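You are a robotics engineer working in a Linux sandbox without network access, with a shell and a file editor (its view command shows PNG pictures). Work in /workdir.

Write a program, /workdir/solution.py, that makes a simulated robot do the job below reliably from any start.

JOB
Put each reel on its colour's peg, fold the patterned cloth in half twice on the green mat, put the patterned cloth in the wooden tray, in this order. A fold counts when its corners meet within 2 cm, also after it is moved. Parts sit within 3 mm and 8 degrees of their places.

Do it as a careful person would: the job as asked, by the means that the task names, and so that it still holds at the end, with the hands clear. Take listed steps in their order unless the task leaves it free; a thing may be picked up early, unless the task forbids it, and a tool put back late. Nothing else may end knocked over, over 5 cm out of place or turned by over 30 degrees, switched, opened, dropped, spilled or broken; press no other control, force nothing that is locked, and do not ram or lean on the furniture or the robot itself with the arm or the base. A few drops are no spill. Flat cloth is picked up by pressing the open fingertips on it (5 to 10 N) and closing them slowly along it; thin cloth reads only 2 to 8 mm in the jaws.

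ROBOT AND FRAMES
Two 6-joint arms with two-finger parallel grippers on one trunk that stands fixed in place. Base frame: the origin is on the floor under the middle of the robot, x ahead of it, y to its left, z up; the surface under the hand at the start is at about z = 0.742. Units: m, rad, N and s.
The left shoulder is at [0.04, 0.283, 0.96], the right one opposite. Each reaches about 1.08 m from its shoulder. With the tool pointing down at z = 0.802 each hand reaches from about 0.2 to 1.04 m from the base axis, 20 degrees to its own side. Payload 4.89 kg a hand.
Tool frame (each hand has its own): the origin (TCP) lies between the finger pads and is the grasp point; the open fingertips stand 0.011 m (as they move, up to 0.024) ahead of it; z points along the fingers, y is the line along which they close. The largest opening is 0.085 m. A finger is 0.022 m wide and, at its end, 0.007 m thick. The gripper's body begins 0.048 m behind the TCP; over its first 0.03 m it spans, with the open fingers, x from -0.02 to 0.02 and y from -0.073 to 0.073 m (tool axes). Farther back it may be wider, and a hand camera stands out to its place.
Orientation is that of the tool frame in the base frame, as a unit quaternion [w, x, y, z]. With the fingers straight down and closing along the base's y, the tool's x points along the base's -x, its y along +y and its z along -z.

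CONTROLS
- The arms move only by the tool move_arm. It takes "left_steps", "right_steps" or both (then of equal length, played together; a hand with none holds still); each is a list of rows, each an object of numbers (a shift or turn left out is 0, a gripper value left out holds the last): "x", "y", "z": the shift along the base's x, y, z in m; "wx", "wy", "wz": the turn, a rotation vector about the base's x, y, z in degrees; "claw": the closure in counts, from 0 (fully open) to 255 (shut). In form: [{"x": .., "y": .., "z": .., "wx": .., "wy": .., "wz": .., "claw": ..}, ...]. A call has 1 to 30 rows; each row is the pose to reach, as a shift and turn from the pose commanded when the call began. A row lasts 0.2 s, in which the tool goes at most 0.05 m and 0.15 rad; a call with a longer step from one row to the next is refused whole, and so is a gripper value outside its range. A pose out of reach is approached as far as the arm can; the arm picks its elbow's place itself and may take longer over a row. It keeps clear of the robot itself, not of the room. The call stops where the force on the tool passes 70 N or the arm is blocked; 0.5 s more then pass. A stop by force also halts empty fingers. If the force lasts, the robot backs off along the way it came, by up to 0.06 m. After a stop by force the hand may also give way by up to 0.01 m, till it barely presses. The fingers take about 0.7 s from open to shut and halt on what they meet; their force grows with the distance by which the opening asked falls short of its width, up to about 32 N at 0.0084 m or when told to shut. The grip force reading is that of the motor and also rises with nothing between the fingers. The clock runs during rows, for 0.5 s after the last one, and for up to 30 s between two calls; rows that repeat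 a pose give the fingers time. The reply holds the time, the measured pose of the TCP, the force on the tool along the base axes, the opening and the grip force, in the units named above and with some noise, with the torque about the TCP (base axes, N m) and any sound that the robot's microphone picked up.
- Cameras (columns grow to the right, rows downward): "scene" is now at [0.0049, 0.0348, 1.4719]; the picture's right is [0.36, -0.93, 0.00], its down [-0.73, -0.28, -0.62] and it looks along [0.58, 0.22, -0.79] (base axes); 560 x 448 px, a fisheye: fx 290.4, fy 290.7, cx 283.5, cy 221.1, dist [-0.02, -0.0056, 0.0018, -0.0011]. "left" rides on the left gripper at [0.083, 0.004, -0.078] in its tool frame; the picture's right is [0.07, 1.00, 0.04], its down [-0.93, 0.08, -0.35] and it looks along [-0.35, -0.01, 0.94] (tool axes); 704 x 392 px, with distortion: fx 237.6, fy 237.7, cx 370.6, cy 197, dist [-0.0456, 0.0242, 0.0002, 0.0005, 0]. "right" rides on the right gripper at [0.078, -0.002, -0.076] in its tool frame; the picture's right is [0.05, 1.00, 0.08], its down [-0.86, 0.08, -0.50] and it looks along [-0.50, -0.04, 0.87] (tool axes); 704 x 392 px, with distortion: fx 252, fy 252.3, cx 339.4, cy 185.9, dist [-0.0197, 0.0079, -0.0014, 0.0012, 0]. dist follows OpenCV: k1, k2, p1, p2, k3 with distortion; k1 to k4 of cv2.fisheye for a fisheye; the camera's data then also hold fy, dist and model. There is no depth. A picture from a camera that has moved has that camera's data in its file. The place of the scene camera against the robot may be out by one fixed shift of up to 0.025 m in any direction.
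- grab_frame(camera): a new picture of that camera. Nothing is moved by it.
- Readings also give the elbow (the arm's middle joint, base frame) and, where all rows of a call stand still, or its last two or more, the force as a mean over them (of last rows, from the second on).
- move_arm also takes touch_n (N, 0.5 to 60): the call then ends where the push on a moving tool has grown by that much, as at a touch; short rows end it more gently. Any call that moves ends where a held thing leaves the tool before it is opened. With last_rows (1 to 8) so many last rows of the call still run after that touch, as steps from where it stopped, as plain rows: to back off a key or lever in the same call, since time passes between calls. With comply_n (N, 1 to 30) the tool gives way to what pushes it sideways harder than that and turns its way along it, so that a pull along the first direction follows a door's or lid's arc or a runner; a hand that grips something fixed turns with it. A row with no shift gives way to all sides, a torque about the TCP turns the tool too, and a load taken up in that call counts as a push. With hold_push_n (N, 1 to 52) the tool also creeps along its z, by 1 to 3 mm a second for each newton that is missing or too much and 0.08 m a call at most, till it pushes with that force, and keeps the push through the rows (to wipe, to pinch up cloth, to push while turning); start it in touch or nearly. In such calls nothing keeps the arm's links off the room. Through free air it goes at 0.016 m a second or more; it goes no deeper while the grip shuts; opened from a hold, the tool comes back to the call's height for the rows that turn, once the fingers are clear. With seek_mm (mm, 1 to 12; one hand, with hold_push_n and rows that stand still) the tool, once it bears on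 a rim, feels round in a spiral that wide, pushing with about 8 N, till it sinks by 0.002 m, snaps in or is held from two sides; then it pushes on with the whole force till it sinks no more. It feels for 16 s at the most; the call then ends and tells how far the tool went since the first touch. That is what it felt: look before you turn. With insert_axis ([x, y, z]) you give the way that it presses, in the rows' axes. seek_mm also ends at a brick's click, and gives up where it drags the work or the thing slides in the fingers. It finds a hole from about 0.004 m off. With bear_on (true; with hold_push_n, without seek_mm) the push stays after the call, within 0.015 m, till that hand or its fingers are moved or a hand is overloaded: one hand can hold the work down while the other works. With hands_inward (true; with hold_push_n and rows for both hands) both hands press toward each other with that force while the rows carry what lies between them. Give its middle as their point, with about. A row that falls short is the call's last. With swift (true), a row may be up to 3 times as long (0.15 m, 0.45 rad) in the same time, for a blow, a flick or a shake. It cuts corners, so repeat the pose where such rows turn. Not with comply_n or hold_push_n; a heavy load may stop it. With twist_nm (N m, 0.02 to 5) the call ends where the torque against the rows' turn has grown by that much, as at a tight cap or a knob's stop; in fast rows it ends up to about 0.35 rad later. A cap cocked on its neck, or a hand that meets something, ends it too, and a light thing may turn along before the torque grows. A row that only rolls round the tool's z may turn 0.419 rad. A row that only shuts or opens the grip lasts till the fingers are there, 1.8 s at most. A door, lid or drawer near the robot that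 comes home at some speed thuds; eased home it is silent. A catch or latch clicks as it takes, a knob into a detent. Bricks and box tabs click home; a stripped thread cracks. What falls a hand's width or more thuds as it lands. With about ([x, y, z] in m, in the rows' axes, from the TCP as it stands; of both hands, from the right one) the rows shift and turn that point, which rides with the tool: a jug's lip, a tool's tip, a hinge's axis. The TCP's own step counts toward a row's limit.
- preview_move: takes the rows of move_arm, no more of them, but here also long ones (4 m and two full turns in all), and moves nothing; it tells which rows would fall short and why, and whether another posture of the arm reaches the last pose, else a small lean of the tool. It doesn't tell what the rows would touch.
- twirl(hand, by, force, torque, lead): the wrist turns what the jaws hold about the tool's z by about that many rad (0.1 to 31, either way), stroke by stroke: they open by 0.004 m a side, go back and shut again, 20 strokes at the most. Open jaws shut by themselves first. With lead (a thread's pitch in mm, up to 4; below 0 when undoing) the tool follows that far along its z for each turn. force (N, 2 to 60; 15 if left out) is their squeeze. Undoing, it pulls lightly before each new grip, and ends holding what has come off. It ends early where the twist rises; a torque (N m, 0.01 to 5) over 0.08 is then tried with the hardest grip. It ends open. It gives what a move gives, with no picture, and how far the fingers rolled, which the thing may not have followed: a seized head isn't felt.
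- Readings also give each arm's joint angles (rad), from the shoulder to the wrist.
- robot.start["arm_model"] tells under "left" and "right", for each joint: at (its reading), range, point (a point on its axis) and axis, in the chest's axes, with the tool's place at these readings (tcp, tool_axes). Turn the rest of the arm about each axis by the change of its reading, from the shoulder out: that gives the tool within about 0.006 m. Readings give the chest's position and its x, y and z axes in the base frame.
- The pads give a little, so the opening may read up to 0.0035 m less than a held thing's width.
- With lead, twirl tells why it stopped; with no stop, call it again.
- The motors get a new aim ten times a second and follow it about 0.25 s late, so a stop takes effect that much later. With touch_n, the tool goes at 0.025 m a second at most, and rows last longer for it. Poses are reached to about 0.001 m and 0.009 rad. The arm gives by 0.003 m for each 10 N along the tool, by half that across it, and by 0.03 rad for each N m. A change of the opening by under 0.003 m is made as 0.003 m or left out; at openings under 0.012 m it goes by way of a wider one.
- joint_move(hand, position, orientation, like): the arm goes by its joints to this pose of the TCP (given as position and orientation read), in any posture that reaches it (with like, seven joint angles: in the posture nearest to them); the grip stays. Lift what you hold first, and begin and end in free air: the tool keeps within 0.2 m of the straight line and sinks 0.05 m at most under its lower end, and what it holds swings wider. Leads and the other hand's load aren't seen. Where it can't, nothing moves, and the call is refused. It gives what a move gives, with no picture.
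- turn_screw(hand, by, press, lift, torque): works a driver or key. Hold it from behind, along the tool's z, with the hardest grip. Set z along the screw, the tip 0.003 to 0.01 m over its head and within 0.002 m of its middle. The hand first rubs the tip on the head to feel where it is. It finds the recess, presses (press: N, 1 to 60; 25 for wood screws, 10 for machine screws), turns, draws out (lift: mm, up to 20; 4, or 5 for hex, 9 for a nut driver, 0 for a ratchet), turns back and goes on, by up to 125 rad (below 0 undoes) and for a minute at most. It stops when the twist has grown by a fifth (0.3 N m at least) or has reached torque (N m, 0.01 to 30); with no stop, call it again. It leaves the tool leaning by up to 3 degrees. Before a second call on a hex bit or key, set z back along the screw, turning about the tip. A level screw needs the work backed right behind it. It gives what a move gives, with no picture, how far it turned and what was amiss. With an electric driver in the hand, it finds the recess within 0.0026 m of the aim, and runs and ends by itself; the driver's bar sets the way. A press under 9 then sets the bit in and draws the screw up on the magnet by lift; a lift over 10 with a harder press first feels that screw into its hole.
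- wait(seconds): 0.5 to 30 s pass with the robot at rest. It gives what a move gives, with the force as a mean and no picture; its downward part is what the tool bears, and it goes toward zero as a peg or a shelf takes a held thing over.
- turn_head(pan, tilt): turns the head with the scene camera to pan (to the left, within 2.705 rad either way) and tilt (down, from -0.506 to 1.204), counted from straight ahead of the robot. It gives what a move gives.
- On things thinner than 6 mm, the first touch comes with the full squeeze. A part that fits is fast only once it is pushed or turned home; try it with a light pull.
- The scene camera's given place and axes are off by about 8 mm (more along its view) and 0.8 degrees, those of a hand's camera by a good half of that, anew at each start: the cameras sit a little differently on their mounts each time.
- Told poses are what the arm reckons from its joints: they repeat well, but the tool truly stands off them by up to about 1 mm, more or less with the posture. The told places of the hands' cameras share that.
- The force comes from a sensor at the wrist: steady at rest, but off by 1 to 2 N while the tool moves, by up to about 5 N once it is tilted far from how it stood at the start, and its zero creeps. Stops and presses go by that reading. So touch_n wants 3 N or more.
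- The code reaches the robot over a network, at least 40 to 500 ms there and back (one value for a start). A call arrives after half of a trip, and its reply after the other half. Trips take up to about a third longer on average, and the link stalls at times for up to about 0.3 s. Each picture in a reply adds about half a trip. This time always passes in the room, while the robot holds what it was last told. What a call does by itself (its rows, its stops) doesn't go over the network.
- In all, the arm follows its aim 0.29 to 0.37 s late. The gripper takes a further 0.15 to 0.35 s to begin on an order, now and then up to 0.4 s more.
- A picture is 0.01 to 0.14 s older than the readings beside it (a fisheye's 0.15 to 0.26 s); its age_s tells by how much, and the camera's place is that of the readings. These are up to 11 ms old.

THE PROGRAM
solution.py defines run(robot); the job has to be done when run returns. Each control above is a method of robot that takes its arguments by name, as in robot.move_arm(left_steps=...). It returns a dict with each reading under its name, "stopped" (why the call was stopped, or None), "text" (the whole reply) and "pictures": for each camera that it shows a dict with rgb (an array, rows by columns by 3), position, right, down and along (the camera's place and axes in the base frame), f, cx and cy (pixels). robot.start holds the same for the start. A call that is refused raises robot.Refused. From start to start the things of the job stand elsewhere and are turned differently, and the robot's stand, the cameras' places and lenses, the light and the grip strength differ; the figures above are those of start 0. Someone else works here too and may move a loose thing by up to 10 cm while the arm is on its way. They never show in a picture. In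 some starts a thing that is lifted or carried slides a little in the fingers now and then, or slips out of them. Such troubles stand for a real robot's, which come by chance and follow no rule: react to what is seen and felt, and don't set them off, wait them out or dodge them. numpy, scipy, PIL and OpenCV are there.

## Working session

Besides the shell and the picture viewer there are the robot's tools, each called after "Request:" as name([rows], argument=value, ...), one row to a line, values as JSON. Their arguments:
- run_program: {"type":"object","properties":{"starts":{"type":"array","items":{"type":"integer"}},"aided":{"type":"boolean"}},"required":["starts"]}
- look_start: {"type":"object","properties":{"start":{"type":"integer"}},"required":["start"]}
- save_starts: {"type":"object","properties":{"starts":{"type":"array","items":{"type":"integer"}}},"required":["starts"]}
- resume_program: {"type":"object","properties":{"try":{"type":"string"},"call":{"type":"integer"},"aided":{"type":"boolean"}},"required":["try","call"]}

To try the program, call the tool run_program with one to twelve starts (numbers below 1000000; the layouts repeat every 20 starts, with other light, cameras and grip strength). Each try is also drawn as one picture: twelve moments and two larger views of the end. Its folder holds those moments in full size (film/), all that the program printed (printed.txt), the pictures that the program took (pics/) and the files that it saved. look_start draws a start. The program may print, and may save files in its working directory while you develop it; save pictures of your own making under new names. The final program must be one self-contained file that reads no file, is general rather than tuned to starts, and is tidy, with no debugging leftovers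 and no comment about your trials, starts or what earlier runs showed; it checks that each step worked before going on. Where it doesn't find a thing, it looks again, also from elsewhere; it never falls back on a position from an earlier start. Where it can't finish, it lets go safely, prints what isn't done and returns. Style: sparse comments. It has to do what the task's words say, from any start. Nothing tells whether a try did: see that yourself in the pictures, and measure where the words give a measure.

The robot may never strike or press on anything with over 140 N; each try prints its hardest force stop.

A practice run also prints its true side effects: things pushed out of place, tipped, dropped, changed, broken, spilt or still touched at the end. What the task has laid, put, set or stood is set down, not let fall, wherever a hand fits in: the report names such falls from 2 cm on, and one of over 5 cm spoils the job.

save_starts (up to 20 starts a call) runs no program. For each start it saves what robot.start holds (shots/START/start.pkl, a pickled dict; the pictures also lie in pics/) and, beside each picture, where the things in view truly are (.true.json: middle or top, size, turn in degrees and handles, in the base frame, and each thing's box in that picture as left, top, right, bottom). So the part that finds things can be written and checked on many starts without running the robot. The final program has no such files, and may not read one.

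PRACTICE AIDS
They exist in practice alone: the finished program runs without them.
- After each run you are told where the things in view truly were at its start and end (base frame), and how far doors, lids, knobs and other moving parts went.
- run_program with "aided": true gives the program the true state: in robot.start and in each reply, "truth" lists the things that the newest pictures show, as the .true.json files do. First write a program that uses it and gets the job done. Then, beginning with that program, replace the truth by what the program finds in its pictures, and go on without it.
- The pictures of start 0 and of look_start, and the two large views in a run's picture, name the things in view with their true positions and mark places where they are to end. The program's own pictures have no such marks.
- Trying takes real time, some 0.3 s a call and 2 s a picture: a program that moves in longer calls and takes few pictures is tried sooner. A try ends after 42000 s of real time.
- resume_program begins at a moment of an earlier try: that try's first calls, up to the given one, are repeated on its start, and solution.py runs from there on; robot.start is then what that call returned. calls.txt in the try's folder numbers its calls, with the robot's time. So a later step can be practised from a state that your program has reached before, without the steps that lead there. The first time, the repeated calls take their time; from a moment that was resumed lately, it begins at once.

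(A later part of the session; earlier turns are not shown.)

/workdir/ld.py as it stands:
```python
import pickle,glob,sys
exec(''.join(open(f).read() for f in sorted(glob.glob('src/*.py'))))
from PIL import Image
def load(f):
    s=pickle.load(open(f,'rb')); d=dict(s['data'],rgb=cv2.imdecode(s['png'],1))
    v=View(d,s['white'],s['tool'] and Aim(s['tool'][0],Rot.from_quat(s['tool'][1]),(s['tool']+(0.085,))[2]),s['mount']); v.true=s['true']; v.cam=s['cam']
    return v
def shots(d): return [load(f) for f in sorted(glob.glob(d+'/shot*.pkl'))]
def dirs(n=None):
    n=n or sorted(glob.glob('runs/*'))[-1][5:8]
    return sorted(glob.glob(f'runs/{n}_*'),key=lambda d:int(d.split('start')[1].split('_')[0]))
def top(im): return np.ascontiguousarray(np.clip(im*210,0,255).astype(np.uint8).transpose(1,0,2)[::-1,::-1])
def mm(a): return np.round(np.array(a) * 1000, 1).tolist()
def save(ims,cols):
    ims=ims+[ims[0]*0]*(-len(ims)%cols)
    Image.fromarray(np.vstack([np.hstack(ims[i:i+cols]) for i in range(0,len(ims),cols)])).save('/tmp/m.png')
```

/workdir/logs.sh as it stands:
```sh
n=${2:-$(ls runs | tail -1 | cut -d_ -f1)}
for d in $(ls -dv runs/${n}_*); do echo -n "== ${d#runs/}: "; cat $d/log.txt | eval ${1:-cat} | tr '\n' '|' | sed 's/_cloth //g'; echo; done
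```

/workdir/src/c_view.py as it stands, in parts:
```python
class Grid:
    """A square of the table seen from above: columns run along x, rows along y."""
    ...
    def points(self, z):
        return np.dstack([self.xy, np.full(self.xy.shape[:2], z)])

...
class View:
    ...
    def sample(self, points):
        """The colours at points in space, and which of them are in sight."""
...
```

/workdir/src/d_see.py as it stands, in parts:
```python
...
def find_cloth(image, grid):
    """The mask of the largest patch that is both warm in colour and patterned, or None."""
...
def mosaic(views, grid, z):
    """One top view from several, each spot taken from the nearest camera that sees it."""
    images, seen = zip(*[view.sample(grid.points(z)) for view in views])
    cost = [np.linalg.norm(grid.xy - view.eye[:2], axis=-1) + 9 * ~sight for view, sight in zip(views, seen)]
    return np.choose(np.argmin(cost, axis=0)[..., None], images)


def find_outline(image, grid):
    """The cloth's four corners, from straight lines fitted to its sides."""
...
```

Request:
run_program(starts=[20,21,22,23,24,25,34,27,36,29,38,39], aided=true)

```text
start 20: the program ran to its end; ended at 299 s after 120 calls; force stops 0; side effects: none; picture: runs/023_start20/film.png
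truly, at the start (base frame, m): blue thread reel middle [0.511, -0.238, 0.764], turned 43.0 degrees; yellow thread reel middle [0.513, -0.086, 0.764], turned -180.0 degrees; red thread reel middle [0.533, -0.286, 0.764], turned -100.0 degrees; patterned cloth middle [0.649, 0.188, 0.745], its own corners [[0.844, 0.025, 0.744], [0.814, 0.38, 0.744], [0.455, 0.352, 0.744], [0.485, -0.006, 0.744]], 100% lying open; green mat top [0.665, 0.164, 0.744], turned 87.0 degrees; order tray top [0.73, -0.232, 0.748], turned -92.0 degrees; reel holder middle [0.453, -0.223, 0.764], turned -96.0 degrees; wooden tray middle [0.73, -0.232, 0.758], turned -92.0 degrees
truly, at the end (base frame, m): blue thread reel middle [0.511, -0.238, 0.764], turned 43.0 degrees; yellow thread reel middle [0.513, -0.086, 0.764], turned -180.0 degrees; red thread reel middle [0.533, -0.286, 0.764], turned -100.0 degrees; patterned cloth middle [0.729, -0.25, 0.751], its own corners [[0.651, -0.16, 0.749], [0.658, -0.162, 0.748], [0.655, -0.154, 0.748], [0.651, -0.16, 0.749]], 23% lying open; green mat top [0.665, 0.164, 0.744], turned 87.0 degrees; order tray top [0.73, -0.232, 0.748], turned -92.0 degrees; wooden tray middle [0.73, -0.232, 0.758], turned -92.0 degrees; teal t-shirt middle [0.673, 0.628, 0.768], its own corners (two of the hem, then the upper outer ends) [[0.691, 0.619, 0.743], [0.659, 0.679, 0.744], [0.639, 0.716, 0.748], [0.736, 0.552, 0.743]], the middle of its top edge [0.678, 0.742, 0.744], 24% lying open; reel holder middle [0.453, -0.223, 0.764], turned -96.0 degrees

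start 21: the program ran to its end; ended at 115 s after 55 calls; force stops 0; side effects: wax print is still touched; picture: runs/023_start21/film.png
truly, at the start (base frame, m): blue thread reel middle [0.503, -0.255, 0.756], turned -80.0 degrees; yellow thread reel middle [0.604, -0.213, 0.756], turned 123.0 degrees; red thread reel middle [0.538, -0.109, 0.756], turned -39.0 degrees; patterned cloth middle [0.608, 0.254, 0.739], its own corners [[0.822, 0.116, 0.738], [0.748, 0.465, 0.738], [0.395, 0.392, 0.738], [0.47, 0.041, 0.738]], 100% lying open; green mat top [0.623, 0.28, 0.738], turned 95.0 degrees; order tray top [0.765, -0.091, 0.741], turned -77.0 degrees; reel holder middle [0.468, -0.113, 0.756], turned -94.0 degrees; wooden tray middle [0.765, -0.091, 0.751], turned -77.0 degrees
truly, at the end (base frame, m): blue thread reel middle [0.503, -0.255, 0.756], turned -80.0 degrees; red thread reel middle [0.538, -0.109, 0.756], turned -39.0 degrees; patterned cloth middle [0.604, 0.275, 0.741], its own corners [[0.723, 0.115, 0.739], [0.65, 0.467, 0.739], [0.651, 0.469, 0.738], [0.725, 0.117, 0.738]], 50% lying open; green mat top [0.623, 0.28, 0.738], turned 95.0 degrees; order tray top [0.765, -0.091, 0.741], turned -77.0 degrees; reel holder middle [0.468, -0.113, 0.756], turned -94.0 degrees; wooden tray middle [0.765, -0.091, 0.751], turned -77.0 degrees

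start 22: the program ran to its end; ended at 282 s after 120 calls; force stops 0; side effects: none; picture: runs/023_start22/film.png
truly, at the start (base frame, m): blue thread reel middle [0.515, -0.459, 0.754], turned 160.0 degrees; yellow thread reel middle [0.506, -0.198, 0.754], turned -67.0 degrees; red thread reel middle [0.552, -0.338, 0.754], turned -175.0 degrees; patterned cloth middle [0.733, 0.011, 0.736], its own corners [[0.907, -0.173, 0.735], [0.92, 0.183, 0.735], [0.56, 0.198, 0.735], [0.547, -0.162, 0.735]], 100% lying open; green mat top [0.72, 0.036, 0.735], turned 85.0 degrees; order tray top [0.751, -0.361, 0.738], turned -94.0 degrees; reel holder middle [0.49, -0.328, 0.754], turned -83.0 degrees; wooden tray middle [0.751, -0.361, 0.749], turned -94.0 degrees
truly, at the end (base frame, m): blue thread reel middle [0.515, -0.459, 0.754], turned 160.0 degrees; yellow thread reel middle [0.506, -0.198, 0.754], turned -67.0 degrees; red thread reel middle [0.552, -0.338, 0.754], turned -175.0 degrees; patterned cloth middle [0.755, -0.386, 0.744], its own corners [[0.667, -0.3, 0.739], [0.679, -0.304, 0.739], [0.693, -0.286, 0.739], [0.721, -0.276, 0.74]], 24% lying open; green mat top [0.72, 0.036, 0.735], turned 85.0 degrees; order tray top [0.75, -0.365, 0.738], turned -94.0 degrees; wooden tray middle [0.75, -0.365, 0.749], turned -94.0 degrees; teal t-shirt middle [0.745, 0.499, 0.759], its own corners (two of the hem, then the upper outer ends) [[0.762, 0.49, 0.734], [0.733, 0.551, 0.735], [0.714, 0.589, 0.739], [0.805, 0.421, 0.734]], the middle of its top edge [0.754, 0.614, 0.735], 24% lying open; reel holder middle [0.49, -0.328, 0.754], turned -83.0 degrees; spray bottle middle [0.964, 0.41, 0.868], turned -167.0 degrees

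start 23: the program ran to its end; ended at 299 s after 120 calls; force stops 0; side effects: none; picture: runs/023_start23/film.png
truly, at the start (base frame, m): blue thread reel middle [0.664, -0.271, 0.755], turned 95.0 degrees; yellow thread reel middle [0.63, -0.125, 0.755], turned -1.0 degrees; red thread reel middle [0.651, -0.188, 0.755], turned 104.0 degrees; patterned cloth middle [0.785, 0.15, 0.736], its own corners [[0.971, -0.022, 0.735], [0.96, 0.334, 0.735], [0.6, 0.324, 0.735], [0.612, -0.036, 0.735]], 100% lying open; green mat top [0.765, 0.145, 0.735], turned 92.0 degrees; order tray top [0.861, -0.249, 0.738], turned -99.0 degrees; reel holder middle [0.59, -0.267, 0.755], turned -78.0 degrees; wooden tray middle [0.861, -0.249, 0.748], turned -99.0 degrees
truly, at the end (base frame, m): blue thread reel middle [0.664, -0.271, 0.755], turned 95.0 degrees; yellow thread reel middle [0.63, -0.125, 0.755], turned -1.0 degrees; red thread reel middle [0.651, -0.188, 0.755], turned 104.0 degrees; patterned cloth middle [0.859, -0.263, 0.741], its own corners [[0.791, -0.166, 0.74], [0.797, -0.167, 0.738], [0.799, -0.16, 0.739], [0.796, -0.163, 0.739]], 22% lying open; green mat top [0.765, 0.145, 0.735], turned 92.0 degrees; order tray top [0.861, -0.253, 0.738], turned -99.0 degrees; wooden tray middle [0.861, -0.253, 0.748], turned -99.0 degrees; teal t-shirt middle [0.734, 0.608, 0.759], its own corners (two of the hem, then the upper outer ends) [[0.752, 0.601, 0.734], [0.715, 0.658, 0.734], [0.692, 0.693, 0.738], [0.803, 0.538, 0.734]], the middle of its top edge [0.728, 0.723, 0.734], 24% lying open; reel holder middle [0.59, -0.267, 0.755], turned -78.0 degrees; glue bottle middle [1.026, 0.523, 0.82], turned -136.0 degrees

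start 24: the program ran to its end; ended at 255 s after 120 calls; force stops 0; side effects: none; picture: runs/023_start24/film.png
truly, at the start (base frame, m): blue thread reel middle [0.48, -0.326, 0.756], turned -170.0 degrees; yellow thread reel middle [0.597, -0.225, 0.756], turned 92.0 degrees; red thread reel middle [0.514, -0.054, 0.756], turned -139.0 degrees; patterned cloth middle [0.686, 0.193, 0.739], its own corners [[0.883, 0.033, 0.738], [0.849, 0.388, 0.738], [0.49, 0.355, 0.738], [0.524, -0.003, 0.738]], 100% lying open; green mat top [0.709, 0.191, 0.738], turned 87.0 degrees; order tray top [0.77, -0.222, 0.741], turned -100.0 degrees; wooden tray middle [0.77, -0.222, 0.752], turned -100.0 degrees; reel holder middle [0.485, -0.194, 0.756], turned -87.0 degrees
truly, at the end (base frame, m): blue thread reel middle [0.48, -0.326, 0.756], turned -170.0 degrees; yellow thread reel middle [0.597, -0.225, 0.756], turned 92.0 degrees; red thread reel middle [0.514, -0.054, 0.756], turned -139.0 degrees; patterned cloth middle [0.767, -0.237, 0.744], its own corners [[0.706, -0.135, 0.743], [0.706, -0.138, 0.742], [0.703, -0.136, 0.742], [0.7, -0.14, 0.742]], 23% lying open; green mat top [0.709, 0.191, 0.738], turned 87.0 degrees; order tray top [0.769, -0.223, 0.741], turned -100.0 degrees; wooden tray middle [0.769, -0.223, 0.752], turned -100.0 degrees; teal t-shirt middle [0.72, 0.655, 0.762], its own corners (two of the hem, then the upper outer ends) [[0.737, 0.647, 0.737], [0.706, 0.707, 0.737], [0.686, 0.744, 0.741], [0.782, 0.579, 0.737]], the middle of its top edge [0.725, 0.77, 0.737], 24% lying open; reel holder middle [0.485, -0.194, 0.756], turned -87.0 degrees; spray bottle middle [0.951, 0.601, 0.871], turned 45.0 degrees

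start 25: the program ran to its end; ended at 300 s after 120 calls; force stops 0; side effects: none; picture: runs/023_start25/film.png
truly, at the start (base frame, m): blue thread reel middle [0.62, -0.15, 0.769], turned -14.0 degrees; yellow thread reel middle [0.698, -0.206, 0.769], turned 22.0 degrees; red thread reel middle [0.672, -0.262, 0.769], turned -8.0 degrees; patterned cloth middle [0.833, 0.081, 0.749], its own corners [[1.003, -0.107, 0.748], [1.023, 0.249, 0.748], [0.663, 0.27, 0.748], [0.643, -0.089, 0.748]], 100% lying open; green mat top [0.814, 0.082, 0.748], turned 84.0 degrees; order tray top [0.868, -0.332, 0.751], turned -85.0 degrees; reel holder middle [0.58, -0.289, 0.769], turned -108.0 degrees; wooden tray middle [0.868, -0.332, 0.762], turned -85.0 degrees; glue bottle middle [0.649, 0.53, 0.834], turned -61.0 degrees
truly, at the end (base frame, m): blue thread reel middle [0.62, -0.15, 0.769], turned -14.0 degrees; yellow thread reel middle [0.698, -0.206, 0.769], turned 22.0 degrees; red thread reel middle [0.672, -0.262, 0.769], turned -8.0 degrees; patterned cloth middle [0.867, -0.37, 0.754], its own corners [[0.776, -0.292, 0.753], [0.781, -0.293, 0.752], [0.777, -0.292, 0.752], [0.776, -0.292, 0.752]], 23% lying open; green mat top [0.814, 0.082, 0.748], turned 84.0 degrees; order tray top [0.87, -0.347, 0.751], turned -84.0 degrees; wooden tray middle [0.87, -0.347, 0.762], turned -84.0 degrees; glue bottle middle [0.649, 0.53, 0.834], turned -61.0 degrees; teal t-shirt middle [0.848, 0.545, 0.772], its own corners (two of the hem, then the upper outer ends) [[0.865, 0.536, 0.747], [0.836, 0.597, 0.747], [0.818, 0.635, 0.751], [0.906, 0.466, 0.747]], the middle of its top edge [0.858, 0.66, 0.748], 24% lying open; reel holder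 middle [0.58, -0.289, 0.769], turned -108.0 degrees; spray bottle middle [1.034, 0.508, 0.881], turned -169.0 degrees

start 34: the program ran to its end; ended at 136 s after 66 calls; force stops 0; side effects: none; picture: runs/023_start34/film.png
truly, at the start (base frame, m): blue thread reel middle [0.665, -0.449, 0.759], turned 54.0 degrees; yellow thread reel middle [0.75, -0.246, 0.759], turned -2.0 degrees; red thread reel middle [0.747, -0.363, 0.759], turned -70.0 degrees; patterned cloth middle [0.871, 0.029, 0.739], its own corners [[1.057, -0.144, 0.739], [1.046, 0.213, 0.739], [0.686, 0.203, 0.739], [0.698, -0.157, 0.739]], 100% lying open; green mat top [0.845, 0.058, 0.738], turned 88.0 degrees; order tray top [0.964, -0.324, 0.741], turned -82.0 degrees; reel holder middle [0.648, -0.324, 0.759], turned -87.0 degrees; glue bottle middle [0.653, 0.46, 0.824], turned -117.0 degrees
truly, at the end (base frame, m): blue thread reel middle [0.665, -0.449, 0.759], turned 54.0 degrees; yellow thread reel middle [0.75, -0.246, 0.759], turned -2.0 degrees; red thread reel middle [0.747, -0.363, 0.759], turned -70.0 degrees; patterned cloth middle [0.835, 0.031, 0.739], its own corners [[1.016, 0.113, 0.739], [0.656, 0.117, 0.739], [0.658, 0.123, 0.739], [1.017, 0.111, 0.739]], 51% lying open; green mat top [0.845, 0.058, 0.738], turned 88.0 degrees; order tray top [0.964, -0.324, 0.741], turned -82.0 degrees; reel holder middle [0.648, -0.324, 0.759], turned -87.0 degrees; wooden tray middle [0.964, -0.324, 0.75], turned -82.0 degrees

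start 27: the program ran to its end; ended at 253 s after 120 calls; force stops 0; side effects: none; picture: runs/023_start27/film.png
truly, at the start (base frame, m): blue thread reel middle [0.631, -0.308, 0.76], turned 126.0 degrees; yellow thread reel middle [0.63, -0.049, 0.76], turned 78.0 degrees; red thread reel middle [0.637, -0.209, 0.76], turned -101.0 degrees; patterned cloth middle [0.782, 0.22, 0.741], its own corners [[0.969, 0.049, 0.741], [0.956, 0.405, 0.741], [0.596, 0.393, 0.741], [0.61, 0.034, 0.741]], 100% lying open; green mat top [0.759, 0.205, 0.74], turned 90.0 degrees; order tray top [0.805, -0.187, 0.743], turned -86.0 degrees; reel holder middle [0.56, -0.179, 0.76], turned -80.0 degrees; wooden tray middle [0.805, -0.187, 0.753], turned -86.0 degrees
truly, at the end (base frame, m): blue thread reel middle [0.631, -0.308, 0.76], turned 126.0 degrees; yellow thread reel middle [0.63, -0.049, 0.76], turned 78.0 degrees; red thread reel middle [0.637, -0.209, 0.76], turned -101.0 degrees; patterned cloth middle [0.802, -0.197, 0.745], its own corners [[0.712, -0.117, 0.745], [0.717, -0.118, 0.743], [0.712, -0.118, 0.744], [0.713, -0.117, 0.744]], 23% lying open; green mat top [0.759, 0.205, 0.74], turned 90.0 degrees; order tray top [0.805, -0.187, 0.743], turned -86.0 degrees; wooden tray middle [0.805, -0.187, 0.753], turned -86.0 degrees; teal t-shirt middle [0.749, 0.669, 0.764], its own corners (two of the hem, then the upper outer ends) [[0.766, 0.661, 0.74], [0.732, 0.719, 0.74], [0.711, 0.756, 0.744], [0.814, 0.596, 0.739]], the middle of its top edge [0.748, 0.784, 0.74], 24% lying open; reel holder middle [0.56, -0.179, 0.76], turned -80.0 degrees; spray bottle middle [1.122, -0.193, 0.873], turned -164.0 degrees

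start 36: the program ran to its end; ended at 166 s after 77 calls; force stops 0; side effects: none; picture: runs/023_start36/film.png
truly, at the start (base frame, m): blue thread reel middle [0.678, -0.112, 0.76], turned -13.0 degrees; yellow thread reel middle [0.694, -0.024, 0.76], turned -53.0 degrees; red thread reel middle [0.661, -0.283, 0.76], turned 4.0 degrees; patterned cloth middle [0.76, 0.255, 0.741], its own corners [[0.955, 0.092, 0.741], [0.925, 0.448, 0.741], [0.566, 0.419, 0.741], [0.596, 0.061, 0.741]], 100% lying open; green mat top [0.762, 0.237, 0.741], turned 95.0 degrees; order tray top [0.858, -0.146, 0.744], turned -81.0 degrees; reel holder middle [0.606, -0.164, 0.76], turned -70.0 degrees; wooden tray middle [0.858, -0.146, 0.754], turned -81.0 degrees
truly, at the end (base frame, m): blue thread reel middle [0.678, -0.112, 0.76], turned -13.0 degrees; yellow thread reel middle [0.694, -0.024, 0.76], turned -53.0 degrees; red thread reel middle [0.661, -0.283, 0.76], turned 4.0 degrees; patterned cloth middle [0.74, 0.163, 0.743], its own corners [[0.902, 0.257, 0.741], [0.563, 0.22, 0.741], [0.563, 0.222, 0.741], [0.902, 0.255, 0.741]], 46% lying open; green mat top [0.762, 0.237, 0.741], turned 95.0 degrees; order tray top [0.858, -0.146, 0.744], turned -81.0 degrees; wooden tray middle [0.858, -0.146, 0.754], turned -81.0 degrees; spray bottle middle [0.911, 0.675, 0.873], turned 131.0 degrees; reel holder middle [0.606, -0.164, 0.76], turned -70.0 degrees; teal t-shirt middle [0.709, 0.698, 0.764], its own corners (two of the hem, then the upper outer ends) [[0.727, 0.692, 0.74], [0.688, 0.747, 0.74], [0.663, 0.781, 0.744], [0.781, 0.631, 0.739]], the middle of its top edge [0.698, 0.812, 0.74], 24% lying open

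start 29: the program ran to its end; ended at 247 s after 100 calls; force stops 0; side effects: none; picture: runs/023_start29/film.png
truly, at the start (base frame, m): blue thread reel middle [0.597, -0.213, 0.763], turned 74.0 degrees; yellow thread reel middle [0.635, -0.397, 0.763], turned -141.0 degrees; red thread reel middle [0.712, -0.254, 0.763], turned -41.0 degrees; patterned cloth middle [0.827, 0.021, 0.744], its own corners [[0.997, -0.167, 0.744], [1.017, 0.189, 0.744], [0.658, 0.211, 0.744], [0.637, -0.148, 0.744]], 100% lying open; green mat top [0.81, 0.024, 0.743], turned 84.0 degrees; order tray top [0.869, -0.354, 0.746], turned -91.0 degrees; reel holder middle [0.571, -0.346, 0.763], turned -95.0 degrees
truly, at the end (base frame, m): blue thread reel middle [0.597, -0.213, 0.763], turned 74.0 degrees; yellow thread reel middle [0.635, -0.397, 0.763], turned -141.0 degrees; red thread reel middle [0.712, -0.254, 0.763], turned -41.0 degrees; patterned cloth middle [0.872, 0.024, 0.746], its own corners [[0.787, 0.111, 0.745], [0.789, 0.101, 0.744], [0.786, 0.107, 0.744], [0.79, 0.114, 0.744]], 24% lying open; green mat top [0.81, 0.024, 0.743], turned 84.0 degrees; order tray top [0.869, -0.354, 0.746], turned -91.0 degrees; reel holder middle [0.571, -0.346, 0.763], turned -95.0 degrees; wooden tray middle [0.869, -0.354, 0.756], turned -91.0 degrees; spray bottle middle [1.041, 0.406, 0.876], turned -172.0 degrees

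start 38: the program ran to its end; ended at 261 s after 130 calls; force stops 0; side effects: none; picture: runs/023_start38/film.png
truly, at the start (base frame, m): blue thread reel middle [0.624, -0.299, 0.762], turned 177.0 degrees; yellow thread reel middle [0.695, -0.226, 0.762], turned 150.0 degrees; red thread reel middle [0.646, -0.026, 0.762], turned -31.0 degrees; patterned cloth middle [0.823, 0.25, 0.743], its own corners [[1.006, 0.075, 0.743], [0.999, 0.432, 0.743], [0.639, 0.426, 0.743], [0.646, 0.067, 0.743]], 100% lying open; green mat top [0.82, 0.226, 0.743], turned 91.0 degrees; order tray top [0.895, -0.159, 0.746], turned -78.0 degrees; reel holder middle [0.631, -0.168, 0.762], turned -88.0 degrees; wooden tray middle [0.895, -0.159, 0.756], turned -78.0 degrees; teal t-shirt middle [0.797, 0.69, 0.766], its own corners (two of the hem, then the upper outer ends) [[0.815, 0.683, 0.742], [0.78, 0.74, 0.742], [0.757, 0.776, 0.746], [0.865, 0.619, 0.741]], the middle of its top edge [0.794, 0.805, 0.742], 24% lying open; glue bottle middle [0.981, 0.641, 0.828], turned 102.0 degrees
truly, at the end (base frame, m): blue thread reel middle [0.624, -0.299, 0.762], turned 177.0 degrees; yellow thread reel middle [0.695, -0.226, 0.762], turned 150.0 degrees; red thread reel middle [0.646, -0.026, 0.762], turned -31.0 degrees; patterned cloth middle [0.895, -0.168, 0.748], its own corners [[0.795, -0.099, 0.747], [0.803, -0.102, 0.746], [0.799, -0.092, 0.746], [0.79, -0.106, 0.747]], 24% lying open; green mat top [0.82, 0.226, 0.743], turned 91.0 degrees; order tray top [0.895, -0.159, 0.746], turned -78.0 degrees; wooden tray middle [0.895, -0.159, 0.756], turned -78.0 degrees; teal t-shirt middle [0.797, 0.69, 0.766], its own corners (two of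 the hem, then the upper outer ends) [[0.815, 0.683, 0.742], [0.78, 0.74, 0.742], [0.757, 0.776, 0.746], [0.865, 0.619, 0.741]], the middle of its top edge [0.794, 0.805, 0.742], 24% lying open; reel holder middle [0.631, -0.168, 0.762], turned -88.0 degrees; glue bottle middle [0.981, 0.641, 0.828], turned 102.0 degrees

start 39: the program ran to its end; ended at 203 s after 100 calls; force stops 0; side effects: none; picture: runs/023_start39/film.png
truly, at the start (base frame, m): blue thread reel middle [0.705, -0.34, 0.764], turned -109.0 degrees; yellow thread reel middle [0.682, -0.424, 0.764], turned 121.0 degrees; red thread reel middle [0.689, -0.203, 0.764], turned 140.0 degrees; patterned cloth middle [0.831, 0.058, 0.744], its own corners [[0.99, -0.139, 0.744], [1.03, 0.215, 0.744], [0.672, 0.257, 0.744], [0.632, -0.101, 0.744]], 100% lying open; green mat top [0.818, 0.044, 0.743], turned 87.0 degrees; order tray top [0.875, -0.336, 0.746], turned -98.0 degrees; reel holder middle [0.611, -0.342, 0.764], turned -87.0 degrees; wooden tray middle [0.875, -0.336, 0.756], turned -98.0 degrees
truly, at the end (base frame, m): blue thread reel middle [0.705, -0.34, 0.764], turned -109.0 degrees; yellow thread reel middle [0.682, -0.424, 0.764], turned 121.0 degrees; red thread reel middle [0.689, -0.203, 0.764], turned 140.0 degrees; patterned cloth middle [0.896, 0.031, 0.746], its own corners [[0.822, 0.123, 0.745], [0.833, 0.125, 0.744], [0.831, 0.133, 0.744], [0.819, 0.125, 0.744]], 24% lying open; green mat top [0.818, 0.044, 0.743], turned 87.0 degrees; order tray top [0.875, -0.336, 0.746], turned -98.0 degrees; reel holder middle [0.611, -0.342, 0.764], turned -87.0 degrees; wooden tray middle [0.875, -0.336, 0.756], turned -98.0 degrees; glue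 bottle middle [1.049, 0.436, 0.829], turned 18.0 degrees
```

```bash
cd /workdir; bash logs.sh
```

```text
== 023_start20: VAR (0.045, 0.032, 0.045)|355,358,361,358 0.99 flat|gather 1.5/1.5 flat|361,179,357,175 0.97 f1 -4,1 -8,1|172,358,184,355 0.98 f1 -2,-3 -1,-8|gather 85.1/10.6 f1 0,-3 -3,-9|176,342,178,301 0.96 f1 1,-4 -3,-9|gather 1.9/1.9 f1 1,-3 2,-6|  at 290,190 [33,9,16 24,6,8 19,3,-2] MAX 37 top 212|  at 0,14 [3,11 6,7 8,3] MAX 11 top 32|182,173,174,171 0.95 [1,11 4,8 8,3] MAX 11 top 25|155,178,176,178 0.96 [-11,-2 -8,2 -4,7] MAX 11 top 25|scoop 85.1/1.5 F6.0 [-11,-1 -8,2 -4,7] MAX 11 top 24|  at -74,16 [-8,3 -8,2 -4,8] MAX 8 top 27|END [-7,2 -7,2 -3,8] MAX 8 top 25|
== 023_start21: VAR (0.045, 0.018, 0.05)|357,358,361,360 0.99 flat|gather 2.0/2.0 flat|   REACH ["left hand out of reach, approached as far as the arm can: row 4 (row 4: the arm would meet the robot's body; short by 0.003 m and 0.0 rad)"] [-0.33, 0.871, 0.0, 2.71, 4.365, 1.487, -1.653] [0.77, 0.864, 0.0, 1.81, 3.372, 1.957, -1.159]|['self.sweep(ends, yaw, (0, height + 0.004, 45, 3, 0.016), (-0.035, heig', '_sweep(self, grips, yaw, *st)', 'self.arms.move(*legs)', "raise Trouble('a pose is out of reach')", '<run_path>.Trouble: a pose is out of reach']|
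== 023_start22: VAR (0.045, 0.032, 0.045)|355,358,359,357 0.99 flat|gather 1.6/1.9 flat|359,178,358,176 0.97 f1 -2,2 -6,1|174,358,183,356 0.97 f1 -2,-1 -2,-6|gather 85.1/10.2 f1 0,-1 -3,-6|178,344,178,299 0.96 f1 1,-2 -3,-7|gather 1.6/1.9 f1 3,-3 -1,-7|  at 290,190 [43,-3,10 47,-62,-23 -1,-19,-16] MAX 81 top 217|  at 0,14 [3,10 20,-47 15,-19] MAX 59 top 38|183,202,177,169 0.91 [-1,12 18,-45 14,-19] MAX 60 top 34|159,189,206,179 0.92 [-12,-5 36,31 13,19] MAX 60 top 35|scoop 85.1/1.6 F3.7 [-10,1 39,31 14,19] MAX 57 top 34|  at -81,16 [-11,6 43,29 14,18] MAX 58 top 39|END [-12,4 42,28 14,18] MAX 59 top 41|
== 023_start23: VAR (0.02, 0.02, 0.05)|355,359,360,356 0.99 flat|gather 1.9/1.9 flat|360,172,353,175 0.97 f1 2,1 -4,1|171,357,179,355 0.97 f1 -2,2 -1,-4|gather 84.9/11.2 f1 -1,2 1,-4|170,357,186,310 0.95 f1 0,2 0,-4|gather 1.5/1.9 f1 -2,4 1,-4|  at 290,194 [27,10,12 8,-4,0 8,-3,-6] MAX 31 top 207|  at 0,14 [-4,10 4,-1 8,-3] MAX 17 top 27|176,184,175,142 0.95 [-5,9 4,0 8,-2] MAX 17 top 21|141,176,183,177 0.93 [-11,-2 0,4 3,8] MAX 17 top 19|scoop 85.3/1.9 F6.7 [-9,-1 1,4 4,8] MAX 15 top 22|  at -70,16 [-5,2 -1,4 2,7] MAX 8 top 29|END [-6,1 -1,4 2,7] MAX 10 top 26|
== 023_start24: VAR (0.045, 0.045, 0.055)|358,358,361,359 0.99 flat|gather 1.7/1.7 flat|363,178,357,177 0.97 f1 -3,-2 -1,-1|177,359,181,356 0.97 f1 1,-4 2,-1|gather 85.3/10.7 f1 2,-4 1,-1|182,338,177,300 0.96 f1 2,-4 1,0|gather 2.0/2.0 f1 4,-5 1,-2|  at 290,184 [23,0,9 23,1,9 7,1,0] MAX 24 top 203|  at 0,14 [0,3 -1,5 3,1] MAX 5 top 31|180,172,175,156 0.95 [1,3 -1,5 3,1] MAX 5 top 24|155,175,171,179 0.95 [-2,1 -4,-1 0,3] MAX 5 top 24|scoop 85.3/1.7 F5.0 [-2,1 -5,-1 -1,2] MAX 5 top 22|  at -70,16 [1,5 -6,-1 -2,2] MAX 9 top 24|END [0,3 -6,-2 -3,2] MAX 7 top 23|
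== 023_start25: VAR (0.02, 0.02, 0.05)|356,358,359,359 0.99 flat|gather 1.6/1.6 flat|362,175,353,176 0.98 f1 -6,-2 -3,-2|177,358,178,356 0.97 f1 1,-6 1,-3|gather 85.2/10.0 f1 2,-6 2,-2|183,355,177,302 0.95 f1 2,-7 2,-3|gather 1.6/2.0 f1 2,-2 2,-2|  at 290,191 [22,5,13 22,-2,4 18,2,2] MAX 26 top 210|  at 0,14 [2,9 5,5 2,4] MAX 9 top 30|172,176,178,157 0.94 [-1,9 2,5 2,4] MAX 9 top 18|150,171,175,181 0.95 [-9,-3 -6,2 -4,2] MAX 9 top 18|scoop 84.8/1.6 F6.6 [-8,-1 -5,2 -4,2] MAX 8 top 18|  at -71,16 [-6,2 -6,2 -4,1] MAX 6 top 26|END [-5,1 -5,1 -4,1] MAX 5 top 21|
== 023_start27: VAR (0.045, 0.045, 0.055)|356,357,359,359 0.99 flat|gather 1.5/2.1 flat|360,179,355,175 0.98 f1 3,1 -5,1|176,358,181,357 0.97 f1 -1,2 -1,-6|gather 85.2/11.1 f1 -1,2 -1,-6|178,341,181,303 0.96 f1 -1,2 -2,-6|gather 2.1/2.4 f1 -2,4 -4,-9|  at 290,185 [38,8,11 29,-1,3 14,3,2] MAX 40 top 213|  at 0,14 [-3,9 3,3 0,5] MAX 9 top 38|179,168,175,172 0.96 [-3,8 2,2 1,5] MAX 8 top 19|165,176,168,179 0.95 [-8,-6 -3,1 -5,0] MAX 10 top 18|scoop 85.2/1.5 F8.5 [-8,-3 -2,2 -5,0] MAX 8 top 18|  at -73,16 [-5,2 -4,1 -5,0] MAX 5 top 26|END [-5,1 -4,1 -5,0] MAX 5 top 18|
== 023_start29: VAR (0.045, 0.032, 0.045)|356,355,361,358 0.99 flat|gather 1.6/1.6 flat|360,177,357,176 0.97 f1 -1,1 -6,1|176,356,182,355 0.97 f1 -1,-1 -2,-7|gather 85.2/10.0 f1 1,-2 -3,-7|175,332,183,302 0.96 f1 1,-2 -3,-7|gather 2.0/2.0 f1 0,2 -5,-8|  at 290,188 [54,-6,4 53,-11,-1 36,2,0] MAX 54 top 213|  at 0,14 [13,-2 15,-6 7,1] MAX 16 top 35|172,175,181,170 0.95 [10,-1 13,-5 7,1] MAX 13 top 35|   REACH ['left hand out of reach, approached as far as the arm can: row 3 (row 3: joint 3 at its end (1 is at the shoulder); short by 0.042 m and 0.0 rad)'] [0.304, 1.318, 0.0, 0.019, 1.342, 1.573, 0.281] [-0.077, 0.367, 0.0, 1.321, 1.688, 1.571, -0.082]|['arms.travel(aims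, self.high)', 'self.move(({hand: Aim(above(self.aim[hand].pos)) for hand in aims}, 1)', '({hand: aim._replace(pos=above(aim.pos)) for hand, aim in aims.items()', "raise Trouble('a pose is out of reach')", '<run_path>.Trouble: a pose is out of reach']|
== 023_start34: VAR (0.045, 0.045, 0.055)|358,359,361,358 0.99 flat|gather 2.0/1.6 flat|363,177,355,175 0.98 f1 2,1 -5,1|   REACH ['left hand out of reach, approached as far as the arm can: row 5 (row 5: joint 3 at its end (1 is at the shoulder); short by 0.007 m and 0.0 rad)'] [0.312, 1.175, 0.0, 0.021, 1.199, 1.571, 0.284] [-0.026, 0.464, 0.0, 1.201, 1.67, 1.564, -0.026]|['arms.travel(aims, self.high)', 'self.move(({hand: Aim(above(self.aim[hand].pos)) for hand in aims}, 1)', '({hand: aim._replace(pos=above(aim.pos)) for hand, aim in aims.items()', "raise Trouble('a pose is out of reach')", '<run_path>.Trouble: a pose is out of reach']|
== 023_start36: VAR (0.045, 0.045, 0.055)|356,359,359,357 0.99 flat|gather 2.1/1.6 flat|360,180,356,175 0.97 f1 2,1 -2,1|177,357,178,356 0.97 f1 -1,2 0,-3|gather 84.9/11.3 f1 -1,2 1,-2|   REACH ['right hand out of reach, approached as far as the arm can: row 5 (row 5: joint 3 at its end (1 is at the shoulder); short by 0.023 m and 0.0 rad)'] [-0.115, 0.492, 0.0, 1.223, 1.717, 1.571, -1.691] [0.517, 1.169, 0.0, 0.07, 1.243, 1.562, -1.134]|['arms.travel(aims, self.high)', 'self.move(({hand: Aim(above(self.aim[hand].pos)) for hand in aims}, 1)', '({hand: aim._replace(pos=above(aim.pos)) for hand, aim in aims.items()', "raise Trouble('a pose is out of reach')", '<run_path>.Trouble: a pose is out of reach']|
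== 023_start38: VAR (0.02, 0.02, 0.05)|357,360,359,358 0.99 flat|358,358,360,358 0.99 flat|gather 1.7/1.7 flat|362,178,354,175 0.98 f1 -4,0 -4,-1|180,358,175,355 0.97 f1 1,-4 1,-4|gather 85.3/11.6 f1 2,-4 2,-4|187,353,174,306 0.96 f1 1,-4 1,-4|gather 2.0/2.0 f1 2,-3 0,-6|  at 290,192 [29,10,13 27,10,12 25,2,-1] MAX 33 top 212|  at 0,14 [4,9 -1,14 9,2] MAX 15 top 30|175,183,180,161 0.96 [2,9 -1,14 9,2] MAX 15 top 19|160,177,181,178 0.95 [-9,0 -13,-5 -4,8] MAX 15 top 19|scoop 85.3/2.0 F10.5 [-9,0 -12,-5 -3,8] MAX 15 top 18|  at -74,16 [-9,4 -13,-5 -4,9] MAX 16 top 23|END [-8,3 -13,-4 -4,10] MAX 16 top 20|
== 023_start39: VAR (0.045, 0.045, 0.055)|357,359,360,357 0.99 flat|gather 1.9/1.6 flat|361,179,358,175 0.97 f1 -7,-1 -6,-1|177,358,182,355 0.97 f1 1,-6 1,-6|gather 84.8/11.2 f1 0,-7 0,-7|184,336,179,300 0.96 f1 1,-6 0,-7|gather 1.9/2.6 f1 1,-5 1,-8|  at 290,183 [25,9,9 21,12,6 10,6,-4] MAX 28 top 204|  at 0,14 [1,9 1,13 8,2] MAX 13 top 32|188,180,175,155 0.95 [-2,11 0,13 8,2] MAX 13 top 17|   REACH ['left hand out of reach, approached as far as the arm can: row 1 (row 1: joint 3 at its end (1 is at the shoulder); short by 0.042 m and 0.0 rad)'] [0.288, 1.421, 0.0, 0.019, 1.45, 1.569, 0.14] [-0.047, 0.394, 0.0, 1.286, 1.677, 1.569, -0.049]|['arms.travel(aims, self.high)', 'self.move(({hand: Aim(above(self.aim[hand].pos)) for hand in aims}, 1)', '({hand: aim._replace(pos=above(aim.pos)) for hand, aim in aims.items()', "raise Trouble('a pose is out of reach')", '<run_path>.Trouble: a pose is out of reach']|
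```

```bash
cd /workdir && cat > t5.py <<'EOF'
from ld import *
rows=[[],[],[]]
D=[d for d in dirs(sys.argv[1]) if len(sys.argv)<3 or d.split('start')[1] in sys.argv[2:]]
for d in D:
    V=shots(d); P=[V[k:k+2] for k in range(10,len(V)-1) if (V[k].cam,V[k+1].cam)==('left','right')]
    z=V[10].tool.pos[2]-0.3 if 0 else P[0][0].tool.pos[2]-0.3
    got=[np.zeros((200,200,3),np.uint8)]*3
    for p in P:
        c=(p[0].tool.pos+p[1].tool.pos)/2; g=Grid(c,0.36,0.0015); o=find_outline(mosaic(p,g,z+0.005),g)
        if o is None: continue
        if o.length>0.25 and o.width<0.25: got[0]=top(mosaic(p,Grid(o.centre,0.18,0.0018),z+0.005))
        elif max(o.length,o.width)<0.25 and not got[1].any(): got[1]=top(mosaic(p,Grid(o.centre,0.12,0.0012),z+0.005))
    v=V[-1]
    if v.tool:
        g=Grid(v.tool.pos,0.3,0.002); m=find_cloth(v.sample(g.points(z+0.01))[0],g)
        if m is not None: got[2]=top(v.sample(Grid(g.xy[m].mean(0),0.15,0.0015).points(z+0.01))[0])
    for r,i in zip(rows,got): r.append(cv2.resize(i,(200,200)))
    cv2.putText(rows[0][-1],d.split('start')[1],(2,14),0,0.5,(255,255,0))
save(sum(rows,[]),len(D))
EOF
python3 t5.py 023 20 22 29 23 25 38 24 27 39
```

```text
(no output)
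```

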